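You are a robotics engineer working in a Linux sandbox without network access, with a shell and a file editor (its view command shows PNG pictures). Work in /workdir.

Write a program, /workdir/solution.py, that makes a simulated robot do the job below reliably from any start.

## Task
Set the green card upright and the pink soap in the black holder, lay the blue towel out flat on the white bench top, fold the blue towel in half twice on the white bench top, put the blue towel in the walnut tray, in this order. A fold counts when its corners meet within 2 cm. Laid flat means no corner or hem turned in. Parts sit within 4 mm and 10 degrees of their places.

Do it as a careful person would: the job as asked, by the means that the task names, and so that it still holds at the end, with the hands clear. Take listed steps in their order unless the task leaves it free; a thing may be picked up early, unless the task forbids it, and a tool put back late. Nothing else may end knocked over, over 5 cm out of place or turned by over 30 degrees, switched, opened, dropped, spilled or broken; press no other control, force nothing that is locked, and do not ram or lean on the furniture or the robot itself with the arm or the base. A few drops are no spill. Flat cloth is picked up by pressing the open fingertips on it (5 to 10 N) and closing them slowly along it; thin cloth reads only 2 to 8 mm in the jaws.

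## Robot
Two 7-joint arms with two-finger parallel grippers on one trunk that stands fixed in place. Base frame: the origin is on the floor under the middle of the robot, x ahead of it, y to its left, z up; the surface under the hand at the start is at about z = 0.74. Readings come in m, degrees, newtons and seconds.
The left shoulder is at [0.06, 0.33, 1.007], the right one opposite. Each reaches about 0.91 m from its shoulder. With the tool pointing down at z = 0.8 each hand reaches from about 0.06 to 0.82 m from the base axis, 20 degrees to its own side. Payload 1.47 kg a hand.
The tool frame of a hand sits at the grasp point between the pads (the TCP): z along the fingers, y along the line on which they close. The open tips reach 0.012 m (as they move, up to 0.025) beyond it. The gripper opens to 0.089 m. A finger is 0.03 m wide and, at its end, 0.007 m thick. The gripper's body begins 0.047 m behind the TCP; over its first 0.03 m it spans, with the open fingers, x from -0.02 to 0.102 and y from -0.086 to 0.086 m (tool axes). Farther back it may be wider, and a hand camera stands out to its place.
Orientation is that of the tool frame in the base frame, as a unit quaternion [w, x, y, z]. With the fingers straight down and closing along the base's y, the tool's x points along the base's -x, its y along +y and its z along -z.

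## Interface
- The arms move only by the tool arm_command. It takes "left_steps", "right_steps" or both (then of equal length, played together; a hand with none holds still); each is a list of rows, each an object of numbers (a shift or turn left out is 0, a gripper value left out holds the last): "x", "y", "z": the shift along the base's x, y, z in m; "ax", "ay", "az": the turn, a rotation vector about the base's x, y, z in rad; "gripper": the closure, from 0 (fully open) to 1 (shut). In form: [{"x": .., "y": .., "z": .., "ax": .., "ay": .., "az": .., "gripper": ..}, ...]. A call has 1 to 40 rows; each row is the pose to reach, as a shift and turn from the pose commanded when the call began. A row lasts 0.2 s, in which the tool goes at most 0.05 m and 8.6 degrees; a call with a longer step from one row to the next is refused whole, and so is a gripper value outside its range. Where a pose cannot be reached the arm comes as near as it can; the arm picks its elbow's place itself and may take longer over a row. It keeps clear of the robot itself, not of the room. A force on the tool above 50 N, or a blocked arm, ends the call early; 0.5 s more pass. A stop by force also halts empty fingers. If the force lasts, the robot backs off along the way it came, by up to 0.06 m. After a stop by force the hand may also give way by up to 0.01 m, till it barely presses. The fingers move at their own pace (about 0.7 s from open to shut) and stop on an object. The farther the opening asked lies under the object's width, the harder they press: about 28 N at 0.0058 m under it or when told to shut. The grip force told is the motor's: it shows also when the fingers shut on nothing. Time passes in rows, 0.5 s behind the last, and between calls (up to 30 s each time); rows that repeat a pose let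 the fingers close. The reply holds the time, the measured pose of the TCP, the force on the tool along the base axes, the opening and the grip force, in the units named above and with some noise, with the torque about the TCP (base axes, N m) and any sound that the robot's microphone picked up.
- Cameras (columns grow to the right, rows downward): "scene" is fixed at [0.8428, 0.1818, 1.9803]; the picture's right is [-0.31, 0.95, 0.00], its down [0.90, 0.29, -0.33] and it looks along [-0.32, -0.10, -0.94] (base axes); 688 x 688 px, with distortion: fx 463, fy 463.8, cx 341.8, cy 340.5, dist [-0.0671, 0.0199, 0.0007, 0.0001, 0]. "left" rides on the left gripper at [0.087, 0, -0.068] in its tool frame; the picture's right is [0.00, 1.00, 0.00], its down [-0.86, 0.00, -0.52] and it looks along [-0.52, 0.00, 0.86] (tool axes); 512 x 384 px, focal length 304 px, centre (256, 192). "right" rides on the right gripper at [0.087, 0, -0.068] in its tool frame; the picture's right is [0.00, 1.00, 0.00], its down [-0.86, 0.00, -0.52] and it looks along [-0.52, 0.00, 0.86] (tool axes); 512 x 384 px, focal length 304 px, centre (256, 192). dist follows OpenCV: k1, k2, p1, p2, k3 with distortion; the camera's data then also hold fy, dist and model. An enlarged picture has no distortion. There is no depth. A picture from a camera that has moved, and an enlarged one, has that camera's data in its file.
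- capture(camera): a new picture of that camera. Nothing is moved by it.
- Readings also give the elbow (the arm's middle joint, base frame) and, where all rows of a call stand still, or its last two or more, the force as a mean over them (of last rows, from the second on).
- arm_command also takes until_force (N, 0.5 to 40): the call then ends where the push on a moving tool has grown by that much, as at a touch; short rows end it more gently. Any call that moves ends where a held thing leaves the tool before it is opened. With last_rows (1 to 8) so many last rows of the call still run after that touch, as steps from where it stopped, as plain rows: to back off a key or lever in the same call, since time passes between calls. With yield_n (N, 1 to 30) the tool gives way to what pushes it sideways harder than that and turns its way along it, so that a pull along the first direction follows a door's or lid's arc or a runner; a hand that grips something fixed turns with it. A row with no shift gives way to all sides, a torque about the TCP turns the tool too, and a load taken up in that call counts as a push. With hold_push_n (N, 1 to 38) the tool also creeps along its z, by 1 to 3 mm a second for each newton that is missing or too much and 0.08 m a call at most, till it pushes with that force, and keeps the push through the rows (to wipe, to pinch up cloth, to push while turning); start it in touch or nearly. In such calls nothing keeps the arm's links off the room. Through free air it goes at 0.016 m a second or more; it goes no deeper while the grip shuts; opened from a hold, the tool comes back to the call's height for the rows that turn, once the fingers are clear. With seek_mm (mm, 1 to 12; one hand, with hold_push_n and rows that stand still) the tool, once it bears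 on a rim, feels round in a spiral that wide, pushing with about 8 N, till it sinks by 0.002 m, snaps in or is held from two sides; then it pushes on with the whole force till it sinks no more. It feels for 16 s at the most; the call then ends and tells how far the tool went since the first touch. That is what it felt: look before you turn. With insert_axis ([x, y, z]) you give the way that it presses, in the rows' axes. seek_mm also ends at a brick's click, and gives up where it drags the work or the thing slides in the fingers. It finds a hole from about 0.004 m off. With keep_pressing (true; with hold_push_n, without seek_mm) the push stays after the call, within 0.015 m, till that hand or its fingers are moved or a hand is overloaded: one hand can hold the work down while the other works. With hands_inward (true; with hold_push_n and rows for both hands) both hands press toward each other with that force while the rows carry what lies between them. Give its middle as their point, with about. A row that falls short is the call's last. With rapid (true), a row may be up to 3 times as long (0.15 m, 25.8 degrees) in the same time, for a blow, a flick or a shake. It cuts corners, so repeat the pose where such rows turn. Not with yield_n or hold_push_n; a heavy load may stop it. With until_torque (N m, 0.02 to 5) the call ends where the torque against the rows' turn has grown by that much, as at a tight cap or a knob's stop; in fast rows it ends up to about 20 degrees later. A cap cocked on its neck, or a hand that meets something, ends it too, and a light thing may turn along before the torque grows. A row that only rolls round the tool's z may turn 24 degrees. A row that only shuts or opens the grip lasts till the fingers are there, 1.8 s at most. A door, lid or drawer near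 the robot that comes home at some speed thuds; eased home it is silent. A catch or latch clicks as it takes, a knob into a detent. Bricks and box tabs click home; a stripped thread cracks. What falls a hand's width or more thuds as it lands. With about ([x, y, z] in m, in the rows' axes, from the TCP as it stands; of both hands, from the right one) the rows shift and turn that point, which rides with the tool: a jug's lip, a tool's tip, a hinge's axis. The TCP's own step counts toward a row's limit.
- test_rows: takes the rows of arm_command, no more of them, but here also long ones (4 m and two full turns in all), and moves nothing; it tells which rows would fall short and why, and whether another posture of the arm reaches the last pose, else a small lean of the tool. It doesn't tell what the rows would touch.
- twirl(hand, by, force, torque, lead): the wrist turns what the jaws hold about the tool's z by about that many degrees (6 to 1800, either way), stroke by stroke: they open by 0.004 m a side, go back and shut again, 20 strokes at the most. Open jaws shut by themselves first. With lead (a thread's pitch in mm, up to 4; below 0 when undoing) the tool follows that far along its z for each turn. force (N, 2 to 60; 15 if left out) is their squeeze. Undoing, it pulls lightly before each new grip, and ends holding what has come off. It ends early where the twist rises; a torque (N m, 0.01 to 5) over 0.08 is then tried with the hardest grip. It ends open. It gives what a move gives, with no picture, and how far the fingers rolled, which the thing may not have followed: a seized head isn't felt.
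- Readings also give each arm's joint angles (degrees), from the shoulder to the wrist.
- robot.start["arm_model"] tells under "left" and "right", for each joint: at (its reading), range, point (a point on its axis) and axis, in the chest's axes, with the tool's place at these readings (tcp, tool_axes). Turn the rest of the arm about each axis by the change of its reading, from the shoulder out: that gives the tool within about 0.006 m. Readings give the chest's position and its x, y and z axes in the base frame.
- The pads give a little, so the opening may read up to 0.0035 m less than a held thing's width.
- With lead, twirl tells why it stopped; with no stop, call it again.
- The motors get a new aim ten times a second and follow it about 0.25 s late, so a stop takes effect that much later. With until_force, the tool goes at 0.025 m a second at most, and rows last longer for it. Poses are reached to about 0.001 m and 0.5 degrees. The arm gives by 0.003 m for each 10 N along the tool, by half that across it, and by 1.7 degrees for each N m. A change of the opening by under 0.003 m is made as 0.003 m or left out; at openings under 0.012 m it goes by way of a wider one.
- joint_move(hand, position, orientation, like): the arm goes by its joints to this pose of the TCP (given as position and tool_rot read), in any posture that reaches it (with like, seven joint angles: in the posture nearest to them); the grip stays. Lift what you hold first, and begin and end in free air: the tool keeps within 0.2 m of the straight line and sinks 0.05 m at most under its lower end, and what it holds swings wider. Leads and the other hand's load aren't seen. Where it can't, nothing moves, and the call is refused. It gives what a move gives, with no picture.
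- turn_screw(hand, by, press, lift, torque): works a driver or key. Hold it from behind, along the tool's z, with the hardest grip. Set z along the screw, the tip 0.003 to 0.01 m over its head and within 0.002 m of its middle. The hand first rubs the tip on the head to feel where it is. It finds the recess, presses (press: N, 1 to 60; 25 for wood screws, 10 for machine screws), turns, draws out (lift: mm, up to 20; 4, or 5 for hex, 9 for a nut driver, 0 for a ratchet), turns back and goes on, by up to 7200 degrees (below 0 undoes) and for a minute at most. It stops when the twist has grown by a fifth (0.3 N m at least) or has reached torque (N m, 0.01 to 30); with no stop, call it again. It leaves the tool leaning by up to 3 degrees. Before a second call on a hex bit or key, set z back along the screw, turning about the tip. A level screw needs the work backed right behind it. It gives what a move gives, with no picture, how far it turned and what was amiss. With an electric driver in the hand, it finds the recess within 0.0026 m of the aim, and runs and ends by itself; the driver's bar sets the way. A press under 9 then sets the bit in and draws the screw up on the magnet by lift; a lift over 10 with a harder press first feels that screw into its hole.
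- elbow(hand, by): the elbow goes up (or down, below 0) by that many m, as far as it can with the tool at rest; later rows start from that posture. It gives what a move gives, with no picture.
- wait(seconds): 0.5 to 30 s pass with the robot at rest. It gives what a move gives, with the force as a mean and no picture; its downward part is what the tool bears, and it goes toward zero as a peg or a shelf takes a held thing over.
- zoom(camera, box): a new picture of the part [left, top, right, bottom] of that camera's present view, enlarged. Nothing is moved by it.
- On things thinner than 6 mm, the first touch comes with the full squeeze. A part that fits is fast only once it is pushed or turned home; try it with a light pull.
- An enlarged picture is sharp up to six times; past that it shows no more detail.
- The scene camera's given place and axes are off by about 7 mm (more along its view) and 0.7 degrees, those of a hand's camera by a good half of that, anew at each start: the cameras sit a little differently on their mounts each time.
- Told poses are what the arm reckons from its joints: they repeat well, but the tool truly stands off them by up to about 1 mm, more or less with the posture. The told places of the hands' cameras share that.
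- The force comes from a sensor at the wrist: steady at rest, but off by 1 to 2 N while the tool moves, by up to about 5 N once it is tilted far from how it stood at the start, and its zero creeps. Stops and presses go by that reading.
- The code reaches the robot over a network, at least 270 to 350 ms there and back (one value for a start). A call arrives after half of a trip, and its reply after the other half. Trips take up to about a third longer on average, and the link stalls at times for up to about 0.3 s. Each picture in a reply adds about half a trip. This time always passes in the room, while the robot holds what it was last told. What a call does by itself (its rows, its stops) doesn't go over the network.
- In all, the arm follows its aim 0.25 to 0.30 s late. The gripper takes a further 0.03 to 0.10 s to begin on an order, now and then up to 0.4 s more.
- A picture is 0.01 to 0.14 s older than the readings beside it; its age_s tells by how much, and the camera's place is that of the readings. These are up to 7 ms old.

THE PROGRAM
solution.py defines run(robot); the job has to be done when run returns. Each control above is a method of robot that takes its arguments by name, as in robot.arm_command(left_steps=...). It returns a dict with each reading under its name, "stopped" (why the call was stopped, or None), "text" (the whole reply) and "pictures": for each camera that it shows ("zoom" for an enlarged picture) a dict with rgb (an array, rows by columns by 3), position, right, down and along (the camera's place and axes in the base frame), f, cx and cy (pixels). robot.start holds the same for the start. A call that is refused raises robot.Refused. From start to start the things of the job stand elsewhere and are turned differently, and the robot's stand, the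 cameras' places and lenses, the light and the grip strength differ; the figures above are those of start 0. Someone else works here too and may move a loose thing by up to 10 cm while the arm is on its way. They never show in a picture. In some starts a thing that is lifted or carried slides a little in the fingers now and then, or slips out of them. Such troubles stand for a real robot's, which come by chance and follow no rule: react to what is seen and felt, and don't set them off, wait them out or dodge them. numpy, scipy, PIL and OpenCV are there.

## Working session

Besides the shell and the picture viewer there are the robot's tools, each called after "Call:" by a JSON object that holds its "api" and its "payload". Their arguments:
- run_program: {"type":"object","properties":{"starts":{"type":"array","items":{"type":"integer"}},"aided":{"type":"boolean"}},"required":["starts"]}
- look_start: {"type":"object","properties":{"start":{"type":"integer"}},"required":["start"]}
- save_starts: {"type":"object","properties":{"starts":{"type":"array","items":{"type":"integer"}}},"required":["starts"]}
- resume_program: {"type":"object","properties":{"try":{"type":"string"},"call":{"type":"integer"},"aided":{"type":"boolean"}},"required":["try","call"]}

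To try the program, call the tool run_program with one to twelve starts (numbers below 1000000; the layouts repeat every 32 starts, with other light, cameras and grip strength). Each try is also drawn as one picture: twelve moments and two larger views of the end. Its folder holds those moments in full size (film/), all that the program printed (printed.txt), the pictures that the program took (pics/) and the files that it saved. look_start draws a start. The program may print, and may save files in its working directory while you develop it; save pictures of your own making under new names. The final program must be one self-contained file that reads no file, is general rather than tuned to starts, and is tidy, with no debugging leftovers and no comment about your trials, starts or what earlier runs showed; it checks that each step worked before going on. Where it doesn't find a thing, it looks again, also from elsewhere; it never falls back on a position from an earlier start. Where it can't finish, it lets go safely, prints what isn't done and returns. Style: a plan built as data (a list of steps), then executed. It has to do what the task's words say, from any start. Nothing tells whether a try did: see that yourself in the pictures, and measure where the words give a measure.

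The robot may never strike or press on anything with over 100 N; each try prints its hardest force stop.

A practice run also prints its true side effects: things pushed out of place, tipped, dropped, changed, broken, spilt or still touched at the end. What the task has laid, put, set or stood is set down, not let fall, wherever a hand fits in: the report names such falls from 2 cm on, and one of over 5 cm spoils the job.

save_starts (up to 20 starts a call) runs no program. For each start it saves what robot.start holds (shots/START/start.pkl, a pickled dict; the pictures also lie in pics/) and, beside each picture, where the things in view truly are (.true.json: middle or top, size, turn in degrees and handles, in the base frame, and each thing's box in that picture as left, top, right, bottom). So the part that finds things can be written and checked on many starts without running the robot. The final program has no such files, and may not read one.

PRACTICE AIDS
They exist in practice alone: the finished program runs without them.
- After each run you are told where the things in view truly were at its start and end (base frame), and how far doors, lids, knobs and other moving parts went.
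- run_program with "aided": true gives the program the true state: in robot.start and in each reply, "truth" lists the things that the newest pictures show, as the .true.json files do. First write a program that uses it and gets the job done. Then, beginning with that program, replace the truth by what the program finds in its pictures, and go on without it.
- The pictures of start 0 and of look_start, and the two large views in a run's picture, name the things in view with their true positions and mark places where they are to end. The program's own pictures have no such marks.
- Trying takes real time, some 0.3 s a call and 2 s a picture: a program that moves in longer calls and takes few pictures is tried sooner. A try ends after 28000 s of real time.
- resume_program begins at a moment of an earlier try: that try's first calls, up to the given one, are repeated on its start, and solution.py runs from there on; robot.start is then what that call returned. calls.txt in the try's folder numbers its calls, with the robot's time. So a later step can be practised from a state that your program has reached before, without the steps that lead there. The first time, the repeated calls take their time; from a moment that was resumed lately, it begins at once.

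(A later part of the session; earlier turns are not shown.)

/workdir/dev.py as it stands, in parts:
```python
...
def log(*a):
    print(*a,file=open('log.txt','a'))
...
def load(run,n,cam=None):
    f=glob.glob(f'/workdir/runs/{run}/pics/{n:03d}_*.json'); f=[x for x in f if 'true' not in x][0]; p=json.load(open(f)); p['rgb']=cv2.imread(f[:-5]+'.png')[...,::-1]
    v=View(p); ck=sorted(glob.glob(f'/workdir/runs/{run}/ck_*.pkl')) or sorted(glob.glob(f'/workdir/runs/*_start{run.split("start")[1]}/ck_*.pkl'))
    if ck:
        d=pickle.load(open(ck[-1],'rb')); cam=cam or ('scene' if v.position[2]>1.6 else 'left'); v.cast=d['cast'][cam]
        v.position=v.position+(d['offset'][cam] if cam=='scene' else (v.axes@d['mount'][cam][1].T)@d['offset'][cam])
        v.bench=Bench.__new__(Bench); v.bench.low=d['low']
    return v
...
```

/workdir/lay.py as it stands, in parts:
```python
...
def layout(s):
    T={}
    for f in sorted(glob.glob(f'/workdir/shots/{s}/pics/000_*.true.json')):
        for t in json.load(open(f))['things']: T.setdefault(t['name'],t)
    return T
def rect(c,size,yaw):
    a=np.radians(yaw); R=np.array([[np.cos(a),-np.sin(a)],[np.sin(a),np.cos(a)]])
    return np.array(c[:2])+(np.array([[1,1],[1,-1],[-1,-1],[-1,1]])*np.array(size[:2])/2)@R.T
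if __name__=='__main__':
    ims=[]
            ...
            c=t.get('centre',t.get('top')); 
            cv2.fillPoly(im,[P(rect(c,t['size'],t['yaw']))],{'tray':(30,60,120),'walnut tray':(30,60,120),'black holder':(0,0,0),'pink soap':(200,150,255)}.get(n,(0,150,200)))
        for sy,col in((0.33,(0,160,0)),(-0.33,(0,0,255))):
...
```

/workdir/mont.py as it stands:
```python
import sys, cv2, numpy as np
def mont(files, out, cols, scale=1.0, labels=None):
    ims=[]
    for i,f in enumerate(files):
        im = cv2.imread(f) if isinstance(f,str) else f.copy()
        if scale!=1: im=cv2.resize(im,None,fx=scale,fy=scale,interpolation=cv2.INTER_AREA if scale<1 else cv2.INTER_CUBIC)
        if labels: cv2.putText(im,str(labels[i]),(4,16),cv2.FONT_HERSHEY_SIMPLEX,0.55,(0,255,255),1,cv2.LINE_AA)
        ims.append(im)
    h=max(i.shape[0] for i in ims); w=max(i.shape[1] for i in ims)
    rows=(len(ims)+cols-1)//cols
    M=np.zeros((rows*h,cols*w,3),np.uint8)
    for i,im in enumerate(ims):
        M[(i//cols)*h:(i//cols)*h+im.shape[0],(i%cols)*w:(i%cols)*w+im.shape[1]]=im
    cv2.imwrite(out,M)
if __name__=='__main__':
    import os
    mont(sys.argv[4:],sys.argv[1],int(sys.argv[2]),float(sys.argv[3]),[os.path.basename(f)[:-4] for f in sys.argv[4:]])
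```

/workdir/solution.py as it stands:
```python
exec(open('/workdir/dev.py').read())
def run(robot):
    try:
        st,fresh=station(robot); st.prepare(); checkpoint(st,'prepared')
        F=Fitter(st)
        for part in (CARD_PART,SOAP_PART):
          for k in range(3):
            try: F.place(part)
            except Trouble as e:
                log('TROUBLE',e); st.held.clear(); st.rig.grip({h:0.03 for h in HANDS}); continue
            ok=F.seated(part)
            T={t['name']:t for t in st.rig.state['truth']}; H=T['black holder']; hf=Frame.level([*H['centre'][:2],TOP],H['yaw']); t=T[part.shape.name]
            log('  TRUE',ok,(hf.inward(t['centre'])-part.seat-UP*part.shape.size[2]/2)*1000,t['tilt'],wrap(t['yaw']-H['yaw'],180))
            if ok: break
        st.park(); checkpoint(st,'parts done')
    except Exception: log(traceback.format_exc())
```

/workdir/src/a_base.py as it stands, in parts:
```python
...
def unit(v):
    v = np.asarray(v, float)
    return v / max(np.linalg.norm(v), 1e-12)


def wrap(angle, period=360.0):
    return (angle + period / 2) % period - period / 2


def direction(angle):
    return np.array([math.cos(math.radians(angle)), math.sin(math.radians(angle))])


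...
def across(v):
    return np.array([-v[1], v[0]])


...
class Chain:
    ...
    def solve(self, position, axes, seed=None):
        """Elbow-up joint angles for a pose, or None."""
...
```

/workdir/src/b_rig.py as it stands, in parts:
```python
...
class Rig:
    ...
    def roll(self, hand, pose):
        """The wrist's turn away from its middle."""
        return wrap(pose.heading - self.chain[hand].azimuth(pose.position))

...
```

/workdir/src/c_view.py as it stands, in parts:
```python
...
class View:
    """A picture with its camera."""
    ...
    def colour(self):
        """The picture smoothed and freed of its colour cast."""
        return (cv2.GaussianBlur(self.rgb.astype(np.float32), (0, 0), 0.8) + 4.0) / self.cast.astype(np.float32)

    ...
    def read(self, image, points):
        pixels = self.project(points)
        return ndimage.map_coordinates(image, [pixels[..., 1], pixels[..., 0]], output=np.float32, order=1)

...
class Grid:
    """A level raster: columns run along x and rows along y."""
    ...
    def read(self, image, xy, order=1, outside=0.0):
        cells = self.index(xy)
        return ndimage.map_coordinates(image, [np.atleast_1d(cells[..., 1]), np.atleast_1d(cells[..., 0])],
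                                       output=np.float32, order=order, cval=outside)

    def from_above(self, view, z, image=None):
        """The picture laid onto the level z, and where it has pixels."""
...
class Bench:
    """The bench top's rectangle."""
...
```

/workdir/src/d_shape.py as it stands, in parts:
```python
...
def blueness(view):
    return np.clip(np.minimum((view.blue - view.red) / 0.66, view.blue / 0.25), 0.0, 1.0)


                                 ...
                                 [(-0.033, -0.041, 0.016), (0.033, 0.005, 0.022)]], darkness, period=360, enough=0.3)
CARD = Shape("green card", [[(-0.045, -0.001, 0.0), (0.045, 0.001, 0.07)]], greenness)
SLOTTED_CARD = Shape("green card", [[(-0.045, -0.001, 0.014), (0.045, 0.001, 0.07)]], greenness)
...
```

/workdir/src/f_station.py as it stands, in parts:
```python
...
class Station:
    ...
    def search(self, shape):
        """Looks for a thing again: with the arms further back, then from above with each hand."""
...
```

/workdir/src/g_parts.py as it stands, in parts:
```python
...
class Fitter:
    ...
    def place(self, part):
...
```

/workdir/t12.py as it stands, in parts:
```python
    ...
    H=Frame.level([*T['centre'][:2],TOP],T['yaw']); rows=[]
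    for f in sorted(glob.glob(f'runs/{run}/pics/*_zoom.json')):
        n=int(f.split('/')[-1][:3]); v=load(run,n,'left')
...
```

View /workdir/v/a.png

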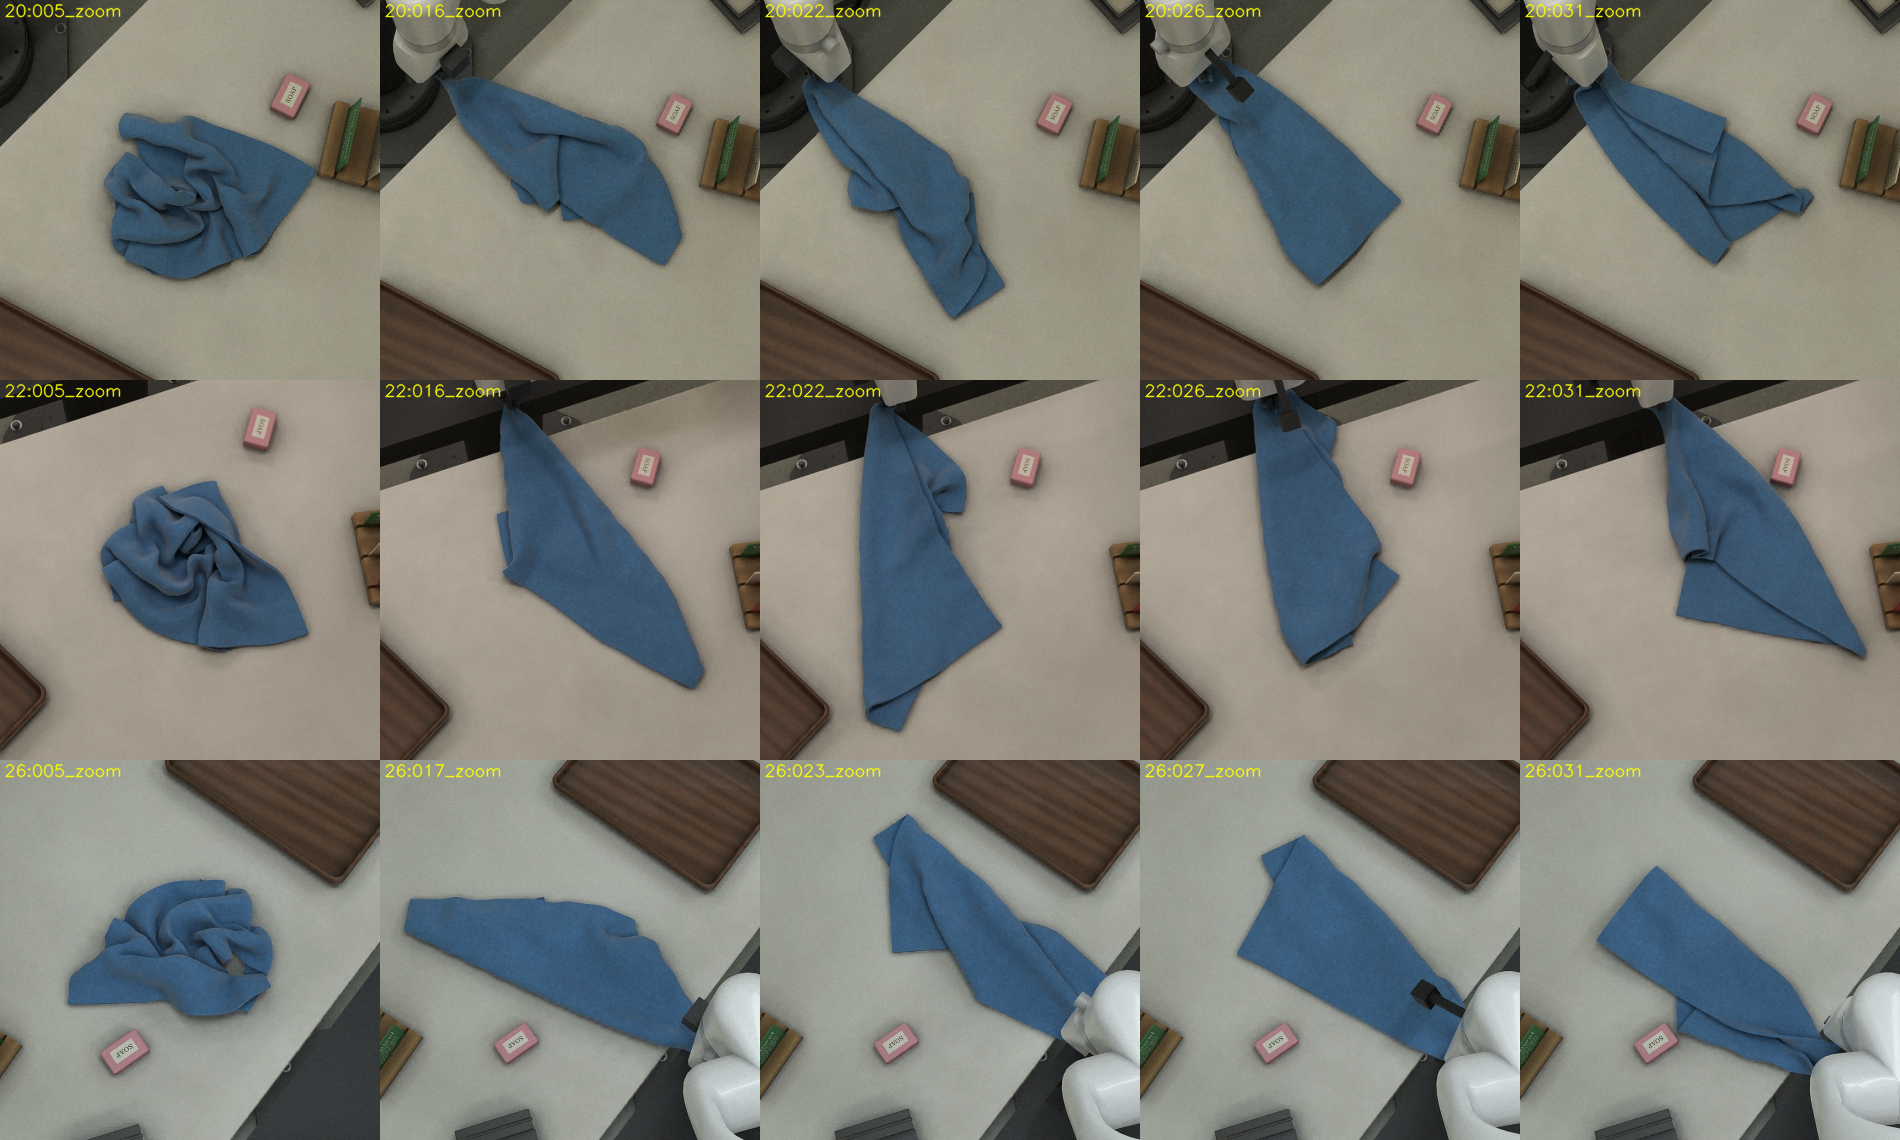

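```bash
cd /workdir && cat runs/040_start20/solution.py; cat runs/040_start20/log.txt | cut -c1-220 | head -20; for r in 006 007 008; do echo "== $r"; cat runs/${r}_start15/solution.py 2>/dev/null| tail -32; done
```

```text
exec(open('/workdir/dev.py').read())
def run(robot):
    rig=Rig(robot); T={t['name']:t for t in robot.start['truth']}
    b=T['white bench top']['top']; xe=b[0]-0.345
    home(rig); rig.call('capture',camera='scene'); C=look(rig,0.25)
    ctr=np.array(truth(rig,'blue towel')['centre'])[:2]
    h='left'; yc=ctr[1]
    u=unit(ctr-C[2,:2])
    p=at_height(C[2,:2]+u*0.032,0.78)
    P=fit(rig,h,Pose(p,near_heading(rig,h,p,angle_of(u))))
    flip=0 if abs(wrap(P.heading-angle_of(u)))<90 else 180
    rig.move({h:[fit(rig,h,P.but(z=0.9))]}); xpinch(rig,{h:P},opening=0.04)
    for k,hd in enumerate([0,-90,-180,90]):
        far=min(xe+0.45,0.74); hd+=flip
        rig.move({h:[fit(rig,h,Pose([ctr[0],yc,1.15],rig.pose(h).heading))]+[fit(rig,h,Pose([far-0.03,yc,1.29],hd))]}); show(rig,'up'); log(rig.joints(h))
        rig.move({h:[fit(rig,h,Pose([far,yc,1.24],hd))]+[fit(rig,h,Pose([far-(far-xe+0.06)*s,yc,0.78+0.46*(1-s)],hd)) for s in (0.25,0.5,0.75,1)]}); show(rig,'laid'); log(rig.joints(h))
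        szoom(rig,[xe+0.2,yc,0.74],0.28); tc(rig)
home left 3.8 [-38.7 -34.1   0.4 138.    0.   76.3  -0.4] None
home right 7.6 [-39.1 -34.1   0.7 138.    0.2  76.2  -0.6] None
  corners [[0.548, -0.031, 0.743], [0.651, -0.124, 0.743], [0.712, 0.13, 0.744], [0.472, 0.008, 0.743]] open 0.34 top 0.809 edges [0.139 0.261 0.269 0.085]
[18.8 rt26] pinched  l: p=[0.696 0.103 0.744] F=[-0.3  0.7  5.7] o=0.0043 r: p=[ 0.299 -0.52   1.   ] F=[ 0.5 -0.2  0.1] o=0.0887
[29.1 rt63] up  l: p=[ 0.709 -0.021  1.29 ] F=[-0.7 -0.1  0.4] o=0.0043 r: p=[ 0.299 -0.52   1.   ] F=[0.1 0.4 0.2] o=0.0887
[ -10.2   34.    69.7   57.1  -49.3   56.7 -132.2]
[34.0 rt78] laid  l: p=[ 0.324 -0.02   0.78 ] F=[0.2 0.1 0. ] o=0.0043 r: p=[ 0.299 -0.52   1.   ] F=[ 0.1 -0.1 -0.1] o=0.0887
[-17.2  29.7  70.7 132.5 -41.4  44.8 -97.5]
  corners [[0.759, 0.001, 0.743], [0.608, -0.053, 0.743], [0.299, -0.018, 0.791], [0.534, -0.059, 0.743]] open 0.38 top 0.791 edges [0.16  0.315 0.243 0.233]
[46.0 rt117] up  l: p=[ 0.71  -0.022  1.29 ] F=[-0.9 -0.1 -0.2] o=0.0041 r: p=[ 0.3  -0.52  1.  ] F=[ 0.3 -0.2  0.4] o=0.0887
[  7.7  22.9  30.9  59.4 -17.7  48.5 125.8]
[50.7 rt132] laid  l: p=[ 0.324 -0.021  0.78 ] F=[0.7 0.2 0. ] o=0.0035 r: p=[ 0.3  -0.52  1.  ] F=[0.3 0.  0.3] o=0.0887
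[ 15.3  12.3  37.5 134.9 -13.1  35.8 153.4]
  corners [[0.737, -0.061, 0.748], [0.611, 0.009, 0.743], [0.324, 0.01, 0.79], [0.497, -0.123, 0.743]] open 0.35 top 0.791 edges [0.144 0.291 0.223 0.248]
[57.3 rt155] up  l: p=[ 0.711 -0.021  1.29 ] F=[-0.6  0.1  0.2] o=0.0035 r: p=[ 0.3  -0.52  1.  ] F=[ 0.5 -0.5  0. ] o=0.0887
[  1.4  25.2  42.3  58.6 -26.9  50.1  39.7]
[62.0 rt172] laid  l: p=[ 0.323 -0.021  0.78 ] F=[ 0.   0.2 -0.1] o=0.0035 r: p=[ 0.3  -0.52  1.  ] F=[0.7 0.3 0.1] o=0.0887
[  4.9  14.8  47.9 134.4 -18.6  37.   66.8]
  corners [[0.656, -0.053, 0.746], [0.67, 0.05, 0.743], [0.347, -0.022, 0.793], [0.428, 0.005, 0.743]] open 0.38 top 0.793 edges [0.104 0.335 0.099 0.235]
[68.2 rt193] up  l: p=[ 0.71  -0.022  1.29 ] F=[0. 0. 0.] o=0.0035 r: p=[ 0.3  -0.52  1.  ] F=[ 0.2 -0.1  0.6] o=0.0887
== 006
exec(open('/workdir/dev.py').read())
def run(robot):
    rig=Rig(robot)
    t=truth(rig,'blue towel'); C=np.array(t['own_corners']); mid=np.array(t['centre'])
    bench=np.array(truth(rig,'white bench top')['top']); xn=bench[0]-0.345; yc=bench[1]+0.01
    rig.move({'left':[Pose([0.45,0.35,0.98],0,opening=0.04)],'right':[Pose([0.35,-0.3,0.98],0,opening=0.04)]}); show(rig,'ready')
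    szoom(rig,mid,0.2)
    P={}
    for h,c in (('left',C[2]),('right',C[3])):
        d=unit((mid-c)[:2]); p=at_height(c[:2]+d*0.026,c[2]+0.04)
        P[h]=Pose(p,near_heading(rig,h,p,angle_of(d)))
    xpinch(rig,P)
    rig.move({h:[p.but(z=0.9)] for h,p in P.items()},speed=0.12); show(rig,'lifted')
    def both(x,z,lean,w=0.125): return {'left':Pose([x,yc+w,z],rig.hl,(lean,-lean*0.2)),'right':Pose([x,yc-w,z],rig.hr,(lean,lean*0.2))}
    rig.hl=near_heading(rig,'left',[0.6,yc],90); rig.hr=near_heading(rig,'right',[0.6,yc],-90)
    rig.move({h:[p] for h,p in both(xn+0.2,1.19,30).items()},speed=0.15); show(rig,'up')
    szoom(rig,[xn+0.2,yc,1.0],0.3); tc(rig)
    for w in (0.13,0.135,0.14,0.145):
        rig.move({h:[p]*3 for h,p in both(xn+0.2,1.19,30,w).items()}); show(rig,f'stretch {w}')
        if abs(rig.force('left')[1]-rig.force('right')[1])>2.5: break
    szoom(rig,[xn+0.2,yc,1.0],0.3); tc(rig)
    xf=min(xn+0.45,0.80)
    way=[both(xf,1.19,50,w),both(xf,1.14,50,w),both(xf-0.38,0.80,0,w),both(xn+0.03,0.772,0,w)]
    rig.move({h:[q[h] for q in way] for h in HANDS},speed=0.15); show(rig,'laid')
    rig.move({h:[rig.pose(h).but(opening=0.04)]*2+[rig.pose(h).but(z=0.9)] for h in HANDS},speed=0.12); show(rig,'released')
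    park(rig)
    szoom(rig,[xn+0.22,yc,0.74],0.3); tc(rig)
== 007
exec(open('/workdir/dev.py').read())
def run(robot):
    rig=Rig(robot)
    t=truth(rig,'blue towel'); C=np.array(t['own_corners']); mid=np.array(t['centre'])
    bench=np.array(truth(rig,'white bench top')['top']); xn=bench[0]-0.345; yc=bench[1]+0.0
    rig.move({'left':[Pose([0.45,0.35,0.98],0,opening=0.04)],'right':[Pose([0.35,-0.3,0.98],0,opening=0.04)]}); show(rig,'ready')
    P={}
    for h,c in (('left',C[2]),('right',C[3])):
        d=unit((mid-c)[:2]); p=at_height(c[:2]+d*0.022,c[2]+0.02)
        P[h]=Pose(p,angle_of(d))
    xpinch(rig,P)
    rig.move({h:[p.but(z=0.88)] for h,p in P.items()},speed=0.15); show(rig,'lifted')
    def both(x,z,lean,w): return {'left':Pose([x,yc+w,z],-45,(lean,-lean*0.2)),'right':Pose([x,yc-w,z],45,(lean,lean*0.2))}
    rig.move({h:[p] for h,p in both(xn+0.2,1.19,30,0.10).items()},speed=0.2); show(rig,'up')
    rig.move({h:[p] for h,p in both(xn+0.2,1.19,30,0.15).items()},speed=0.012,until_force=2); show(rig,'stretched')
    w=(rig.position('left')[1]-rig.position('right')[1])/2-0.002
    rig.move({h:[p]*2 for h,p in both(xn+0.2,1.19,30,w).items()}); show(rig,'relaxed')
    szoom(rig,[xn+0.2,yc,1.0],0.3); tc(rig)
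    xf=xn+0.52
    way=[both(xf,1.20,50,w),both(xf-0.40,0.80,0,w),both(xn+0.04,0.750,0,w)]
    rig.move({h:[q[h] for q in way] for h in HANDS},speed=0.2); show(rig,'laid')
    szoom(rig,[xn+0.22,yc,0.74],0.3); tc(rig)
    rig.move({h:[rig.pose(h).but(opening=0.04)]+[rig.pose(h).but(z=0.88)] for h in HANDS},speed=0.2); show(rig,'released')
    park(rig)
    szoom(rig,[xn+0.25,yc,0.74],0.3); tc(rig)
== 008
exec(open('/workdir/dev.py').read())
import pickle
def run(robot):
    robot.start.setdefault('arm_model',pickle.load(open('/workdir/shots/15/start.pkl','rb'))['arm_model'])
    log(list(robot.start))
    if 'chest position' not in robot.start: 
        r=robot.wait(seconds=0.5); robot.start.update(r)
    rig=Rig(robot); rig.call('capture',camera='scene'); C=tc(rig)[:,:2]
    v=variant()
    ex=unit(C[1]-C[2]+C[0]-C[3]); ey=across(ex)
    # tidy: drag the far corners
    P={h:Pose(at_height(c-ex*0.014-ey*s*0.014,0.78),angle_of(ey)*1.0,(0,0)) for h,c,s in (('left',C[1],1),('right',C[0],-1))}
    for h in P: P[h].heading=near_heading(rig,h,P[h].position,P[h].heading)
    xpinch(rig,P)
    rig.move({h:[p.but(z=0.755),p.but(z=0.755,shift=at_height(ex*0.045,0)),p.but(z=0.746,shift=at_height(ex*0.05,0)),p.but(z=0.746,shift=at_height(ex*0.05,0),opening=0.04),p.but(z=0.88,shift=at_height(ex*0.05,0))] for h,p in P.items()},speed=0.15)
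    aside(rig); C=look(rig)[:,:2]
    ex=unit(C[1]-C[2]+C[0]-C[3]); ey=across(ex)
    xfold(rig,{'left':C[2]-ey*0.014,'right':C[3]+ey*0.014},{'left':C[1]-ey*0.014,'right':C[0]+ey*0.014})
    C=look(rig)[:,:2]
    a=(C[1]+C[2])/2-ex*0.105; b=(C[0]+C[3])/2-ex*0.105
    xfold(rig,{'left':a},{'left':b},opening=0.05,inset=0.02,zend=0.775)
    C=look(rig)
```

```bash
cd /workdir && cat > t13.py <<'E'
exec(open('/workdir/dev.py').read())
from lay import layout, rect
def edge_pts(R): return np.vstack([np.linspace(a,b,12) for a,b in zip(R,np.roll(R,-1,0))])
def world(s):
    T=layout(s); b=T['white bench top']['top']; low=np.array(b[:2])-Bench.SIZE/2
    tr=T.get('walnut tray') or T['tray']; c=tr.get('centre',tr.get('top'))
    tray=edge_pts(rect(c,[0.31,0.225] if abs(wrap(tr['yaw'],180))<45 else [0.225,0.31],tr['yaw']))
    H=T['black holder']; hard=[edge_pts(rect(H['centre'],[0.104,0.092],H['yaw']))]
    G=T['green card']
    if 'oak card rack' in T: R=T['oak card rack']; hard.append(edge_pts(rect(R['centre'],R['size'],R['yaw'])))
    else: hard.append(edge_pts(rect(np.array(G['centre'][:2])+0.042*direction(G['yaw']+90),[0.1,0.126],G['yaw'])))
    return low,tray,np.vstack(hard)
if __name__=='__main__':
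  print(layout(2)['oak card rack'],layout(2)['walnut tray'])
  for s in range(32):
    low,tray,hard=world(s)
    P=np.array(list(product(low[0]+np.arange(0.22,0.4,0.01),low[1]+np.arange(0.4,1.0,0.01),np.arange(-45,46,5))))
    ex=np.stack([np.cos(np.radians(P[:,2])),np.sin(np.radians(P[:,2]))],1); ey=np.stack([-ex[:,1],ex[:,0]],1); c=P[:,:2]
    def gap(pts):
        d=pts[None]-c[:,None]; u=np.abs(np.einsum('npi,ni->np',d,ex))-0.22; v=np.abs(np.einsum('npi,ni->np',d,ey))-0.1475
        return np.maximum(u,v).min(1)
    near=c[:,0]-0.22*np.abs(ex[:,0])-0.1475*np.abs(ey[:,0])-low[0]
    gt,gh=gap(tray),gap(hard)
    rl=np.linalg.norm(c+0.195*ex+0.125*ey-[0.06,0.33],axis=1); rr=np.linalg.norm(c+0.195*ex-0.125*ey-[0.06,-0.33],axis=1)
    cost=np.maximum(np.maximum(rl,rr),0.7)+10*np.maximum(0.01-near,0)+10*np.maximum(0.01-gt,0)+10*np.maximum(0.02-gh,0)+0.0005*np.abs(P[:,2])
    i=np.argmin(cost); print(s,'xn %.2f'%low[0],P[i].round(2),'near %.3f tray %.3f hard %.3f reach %.2f %.2f'%(near[i],gt[i],gh[i],rl[i],rr[i]), '<<<' if max(rl[i],rr[i])>0.84 else '')
E
python3 t13.py
```

```text
Traceback (most recent call last):
  File "/workdir/t13.py", line 14, in <module>
    print(layout(2)['oak card rack'],layout(2)['walnut tray'])
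                                     ~~~~~~~~~^^^^^^^^^^^^^^^
KeyError: 'walnut tray'
```

```bash
cd /workdir && sed -i "s/layout(2)\['walnut tray'\])/layout(2)['tray'],layout(5)['walnut tray'])/" t13.py && python3 t13.py | cut -c1-700
```

```text
{'name': 'oak card rack', 'centre': [0.608, 0.244, 0.751], 'size': [0.104, 0.124, 0.022], 'yaw': -87.0, 'tilt': 0, 'foot_top_z': [0.74, 0.762], 'box': [0, 281, 48, 341]} {'name': 'tray', 'top': [0.427, -0.377, 0.745], 'size': [0.213, 0.298], 'yaw': -92.0} {'name': 'walnut tray', 'centre': [0.528, -0.333, 0.752], 'size': [0.225, 0.31, 0.024], 'yaw': -70.0, 'tilt': 0, 'foot_top_z': [0.74, 0.764]}
0 xn 0.38 [ 0.61 -0.    0.  ] near 0.010 tray 0.117 hard 0.069 reach 0.78 0.78 
1 xn 0.23 [ 0.47 -0.    0.  ] near 0.020 tray 0.019 hard 0.061 reach 0.64 0.64 
2 xn 0.18 [ 0.42 -0.09  0.  ] near 0.020 tray 0.017 hard 0.136 reach 0.63 0.57 
3 xn 0.18 [ 0.42 -0.03  0.  ] near 0.020 tray 0.020 hard 0.133 reach 0.61 0.58 
4 xn 0.23 [ 0.47 -0.1   0.  ] near 0.020 tray 0.011 hard 0.152 reach 0.68 0.62 
5 xn 0.28 [ 0.51 -0.01  0.  ] near 0.010 tray 0.012 hard 0.097 reach 0.69 0.68 
6 xn 0.28 [  0.54   0.16 -15.  ] near 0.009 tray 0.019 hard 0.263 reach 0.71 0.71 
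7 xn 0.28 [  0.55   0.3  -20.  ] near 0.013 tray 0.013 hard 0.040 reach 0.72 0.77 
8 xn 0.23 [  0.59  -0.05 -20.  ] near 0.103 tray 0.006 hard 0.011 reach 0.83 0.68 
9 xn 0.33 [  0.61   0.31 -25.  ] near 0.018 tray 0.018 hard 0.027 reach 0.78 0.81 
10 xn 0.23 [0.46 0.15 0.  ] near 0.010 tray 0.011 hard 0.108 reach 0.60 0.69 
11 xn 0.38 [ 0.61 -0.08  0.  ] near 0.010 tray 0.124 hard 0.020 reach 0.80 0.76 
12 xn 0.23 [ 0.48 -0.11  5.  ] near 0.018 tray 0.014 hard 0.024 reach 0.68 0.64 
13 xn 0.33 [ 0.56 -0.    0.  ] near 0.010 tray 0.161 hard 0.143 reach 0.73 0.73 
14 xn 0.38 [ 0.63 -0.02  5.  ] near 0.018 tray 0.007 hard 0.021 reach 0.79 0.80 
15 xn 0.23 [ 0.47 -0.13  0.  ] near 0.020 tray 0.014 hard 0.150 reach 0.70 0.61 
16 xn 0.38 [ 0.61 -0.    0.  ] near 0.010 tray 0.055 hard 0.060 reach 0.78 0.78 
17 xn 0.33 [ 0.56 -0.09  0.  ] near 0.010 tray 0.029 hard 0.024 reach 0.76 0.71 
18 xn 0.28 [0.51 0.05 0.  ] near 0.010 tray 0.018 hard 0.073 reach 0.67 0.70 
19 xn 0.18 [ 0.42 -0.12  0.  ] near 0.020 tray 0.016 hard 0.092 reach 0.65 0.56 
20 xn 0.38 [ 0.61 -0.04  0.  ] near 0.010 tray 0.025 hard 0.023 reach 0.79 0.77 
21 xn 0.33 [0.56 0.07 0.  ] near 0.010 tray 0.012 hard 0.140 reach 0.71 0.75 
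22 xn 0.23 [ 0.47 -0.08  0.  ] near 0.020 tray 0.017 hard 0.120 reach 0.67 0.62 
23 xn 0.38 [ 0.61 -0.02  0.  ] near 0.010 tray 0.046 hard 0.020 reach 0.78 0.77 
24 xn 0.33 [0.56 0.02 0.  ] near 0.010 tray 0.007 hard -0.002 reach 0.72 0.73 
25 xn 0.28 [ 0.51 -0.02  0.  ] near 0.010 tray 0.011 hard 0.108 reach 0.69 0.67 
26 xn 0.18 [0.42 0.04 0.  ] near 0.020 tray 0.019 hard 0.093 reach 0.58 0.61 
27 xn 0.33 [ 0.6  -0.22 15.  ] near 0.019 tray 0.020 hard 0.021 reach 0.80 0.77 
28 xn 0.23 [0.47 0.09 0.  ] near 0.020 tray 0.015 hard 0.130 reach 0.62 0.67 
29 xn 0.38 [ 0.67 -0.39 35.  ] near 0.025 tray 0.023 hard 0.024 reach 0.87 0.85 <<<
30 xn 0.43 [ 0.66 -0.08  0.  ] near 0.010 tray 0.134 hard 0.028 reach 0.85 0.81 <<<
31 xn 0.23 [  0.5   0.3 -20. ] near 0.013 tray 0.014 hard 0.022 reach 0.67 0.73 
```

```bash
cd /workdir && cat > src/e_outline.py <<'E'


# ---------------------------------------------------------------- the towel's silhouette

LENGTH, WIDTH = 0.44, 0.295


class Corner:
    """A corner of a silhouette, with the straight edges that leave it."""

    def __init__(self, tip, edges, lengths=(0.1, 0.1), blunt=0.0):
        self.tip, self.edges = np.array(tip, float), np.array(edges, float)
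        self.lengths, self.blunt, self.covered = np.array(lengths), blunt, 0.0
        self.inward = unit(self.edges.sum(0))
        self.angle = math.degrees(math.acos(np.clip(self.edges[0] @ self.edges[1], -1.0, 1.0)))

    @property
    def doubt(self):
        """Near 0 for a free corner of the cloth itself; above 2 for what is more likely made by a fold."""
        return (((self.angle - 90) / 11) ** 2 + (max(self.blunt - 0.002, 0) / 0.002) ** 2
                + np.sum(np.maximum(0.045 - self.lengths, 0) / 0.012) + self.covered)


class Outline:
    """The silhouette of the blue cloth, seen from above."""

    STEP = 0.002

    def __init__(self, view, centre, half, z=TOP + 0.005):
        self.grid = grid = Grid(np.asarray(centre)[:2] - half, np.asarray(centre)[:2] + half, max(0.001, half / 280))
        blue, seen = grid.from_above(view, z, blueness(view))
        self.seen = seen & (grid.from_above(view, z, view.clear)[0] > 0)
        self.light = np.log(grid.from_above(view, z, view.colour[..., 2])[0] + 1.0)
        labels, count = ndimage.label(ndimage.binary_opening((cv2.GaussianBlur(blue, (0, 0), 0.7) > 0.5) & seen))
        sizes = np.bincount(labels.ravel(), minlength=2)[1:]
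        self.mask = ndimage.binary_fill_holes(labels == np.argmax(sizes) + 1)
        self.area = self.mask.sum() * grid.cell ** 2
        self.points = grid.places(self.mask)[::7]
        self.border = self.trace() if self.area > 4e-4 else np.zeros((0, 2))

    def trace(self):
        contour = max(cv2.findContours(self.mask.astype(np.uint8), cv2.RETR_EXTERNAL, cv2.CHAIN_APPROX_NONE)[0], key=len)
        line = self.grid.place(contour[::1 if cv2.contourArea(contour, True) > 0 else -1, 0])
        line = ndimage.gaussian_filter1d(line, 1.0, axis=0, mode="wrap")
        run = np.r_[0.0, np.cumsum(np.linalg.norm(np.diff(line, axis=0), axis=1))]
        return np.column_stack([np.interp(np.arange(0.0, run[-1], self.STEP), run, part) for part in line.T])

    @cached_property
    def known(self):
        """Which points of the border are the cloth's edge, and not that of something in front."""
        clear = ndimage.binary_erosion(self.seen, iterations=4).astype(np.float32)
        return self.grid.read(clear, self.border, order=0) > 0.5

    def edge(self, index, sense):
        """The straight stretch of border that leaves a point: a point on it, its direction and its length."""
        order = (index + sense * np.arange(2, min(250, len(self.border) // 2))) % len(self.border)
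        points, count = self.border[order], 5
        while count < len(points) and self.known[order[count]]:
            chord = points[count] - points[0]
            if np.abs((points[:count] - points[0]) @ across(unit(chord))).max() > 0.0008 + 0.03 * np.linalg.norm(chord):
                break
            count += 1
        near = points[:min(max(count - 2, 4), 22)]
        way = np.linalg.svd(near - near.mean(0))[2][0]
        return near.mean(0), way * np.sign(way @ (near[-1] - near[0])), (count + 1) * self.STEP

    @cached_property
    def corners(self):
        """The outward corners, the likeliest to be the cloth's own first."""
        if len(self.border) < 40:
            return []
        before, after = self.border - np.roll(self.border, 5, 0), np.roll(self.border, -5, 0) - self.border
        bend = np.degrees(np.arctan2(before[:, 0] * after[:, 1] - before[:, 1] * after[:, 0], np.sum(before * after, 1)))
        steep = ndimage.gaussian_gradient_magnitude(self.light, 0.0015 / self.grid.cell) * 0.001 / self.grid.cell
        inner = ndimage.binary_erosion(self.mask, iterations=round(0.006 / self.grid.cell))
        places, steep = self.grid.places(inner), steep[inner]
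        found = []
        for index in np.flatnonzero((bend > 40) & (bend == ndimage.maximum_filter1d(bend, 11, mode="wrap"))):
            if not self.known[(index + np.arange(-5, 6)) % len(bend)].all():
                continue
            (a, first, reach), (b, second, other_reach) = self.edge(index, 1), self.edge(index, -1)
            if abs(first @ second) > 0.87:
                continue
            tip = a + first * np.linalg.solve(np.column_stack([first, -second]), b - a)[0]
            corner = Corner(tip, (first, second), (reach, other_reach), np.linalg.norm(self.border - tip, axis=1).min())
            near = np.linalg.norm(places - tip, axis=1) < 0.048
            corner.covered = min(3.0, 30 * np.mean(steep[near] > 0.03)) if near.any() else 3.0
            found.append(corner)
        return sorted(found, key=lambda corner: corner.doubt)
E
cat > t14.py <<'E'
exec(open('/workdir/dev.py').read())
from mont import mont
import re
def draw(v,O,C=None,size=380):
    im=np.ascontiguousarray(O.grid.from_above(v,TOP+0.005)[0][...,::-1]); k=size/im.shape[0]; im=cv2.resize(im,None,fx=k,fy=k,interpolation=cv2.INTER_AREA)
    P=lambda p: tuple(np.round(O.grid.index(p)*k).astype(int).tolist())
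    for c in O.corners[:5]:
        if c.doubt>9: continue
        col=(0,200,0) if c.doubt<2 else (0,165,255)
        for e,l in zip(c.edges,c.lengths): cv2.line(im,P(c.tip),P(c.tip+e*l),col,1,cv2.LINE_AA)
        cv2.putText(im,'%.1f'%c.doubt,P(c.tip-c.inward*0.025+[-0.02,0.005]),0,0.45,(0,0,255),1,cv2.LINE_AA)
    if C is not None:
        for i,c in enumerate(C): cv2.putText(im,str(i),tuple(np.add(P(c),(-4,4)).tolist()),0,0.4,(255,255,255),1,cv2.LINE_AA)
    return im
if __name__=='__main__':
  ims=[]
  for run in sorted(glob.glob('runs/040_*')):
    Cs=[np.array(eval(re.search(r'\[\[.*\]\]',l).group(0))) for l in open(run+'/log.txt') if 'corners' in l]
    for f,C in zip(sorted(glob.glob(run+'/pics/*_zoom.json')),Cs):
        p=json.load(open(f)); p['rgb']=cv2.imread(f[:-5]+'.png')[...,::-1]; v=View(p)
        w=np.percentile(v.rgb.reshape(-1,3),75,axis=0)+4; v.cast=w/w[1]
        t0=time.time(); O=Outline(v,C.mean(0),0.28); cs=O.corners
        print(f[9:30],'%.2fs'%(time.time()-t0),*['| %.1f a%.0f b%.1f c%.1f d%.0f'%(c.doubt,c.angle,c.blunt*1000,c.covered,1000*np.linalg.norm(C[:,:2]-c.tip,axis=1).min()) for c in cs[:3]])
        ims.append(draw(v,O,C))
  mont(ims,'v/a.png',5)
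E
python3 t14.py
```

```text
start20/pics/005_zoom 0.10s | 0.1 a86 b1.3 c0.0 d10 | 5.8 a100 b1.7 c3.0 d39 | 7.1 a105 b2.0 c3.0 d8
start20/pics/016_zoom 0.09s | 0.1 a94 b2.1 c0.0 d11 | 5.7 a90 b1.5 c3.0 d9 | 7.0 a84 b1.0 c2.0 d27
start20/pics/022_zoom 0.09s | 3.1 a93 b2.0 c3.0 d8 | 6.2 a103 b1.3 c3.0 d97 | 9.4 a115 b1.1 c3.0 d16
start20/pics/026_zoom 0.09s | 0.0 a91 b1.4 c0.0 d10 | 0.1 a93 b2.3 c0.0 d86 | 7.3 a90 b2.6 c3.0 d44
start20/pics/031_zoom 0.09s | 4.2 a87 b2.0 c2.3 d9 | 5.3 a93 b1.3 c3.0 d54 | 6.8 a96 b1.5 c3.0 d9
start22/pics/005_zoom 0.08s | 0.0 a89 b1.5 c0.0 d12 | 3.5 a96 b2.1 c2.6 d82 | 6.3 a94 b2.3 c3.0 d40
start22/pics/016_zoom 0.09s | 1.3 a95 b1.7 c0.0 d11 | 5.9 a99 b1.3 c3.0 d12 | 6.2 a85 b0.6 c3.0 d10
start22/pics/022_zoom 0.09s | 0.0 a90 b1.5 c0.0 d12 | 3.1 a94 b2.3 c3.0 d11 | 4.6 a94 b2.9 c3.0 d13
start22/pics/026_zoom 0.09s | 3.0 a92 b1.4 c3.0 d12 | 4.4 a103 b2.3 c3.0 d75 | 5.6 a114 b2.1 c0.6 d83
start22/pics/031_zoom 0.09s | 0.0 a90 b1.8 c0.0 d12 | 8.0 a67 b2.9 c0.1 d15 | 12.1 a60 b1.0 c1.9 d45
start26/pics/005_zoom 0.09s | 0.6 a88 b1.6 c0.0 d3 | 6.3 a85 b3.2 c3.0 d32 | 7.0 a92 b1.7 c3.0 d132
start26/pics/017_zoom 0.09s | 0.3 a96 b1.3 c0.0 d3 | 3.2 a110 b1.6 c0.0 d49 | 5.1 a91 b1.5 c1.9 d55
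start26/pics/023_zoom 0.09s | 0.0 a91 b1.9 c0.0 d3 | 0.9 a98 b0.3 c0.0 d123 | 2.7 a92 b1.6 c2.7 d65
start26/pics/027_zoom 0.09s | 0.0 a91 b2.1 c0.0 d3 | 0.1 a91 b1.1 c0.1 d35 | 0.2 a93 b1.4 c0.1 d41
start26/pics/031_zoom 0.09s | 0.1 a93 b2.2 c0.0 d13 | 0.3 a85 b2.6 c0.0 d94 | 8.8 a112 b1.2 c3.0 d91
```

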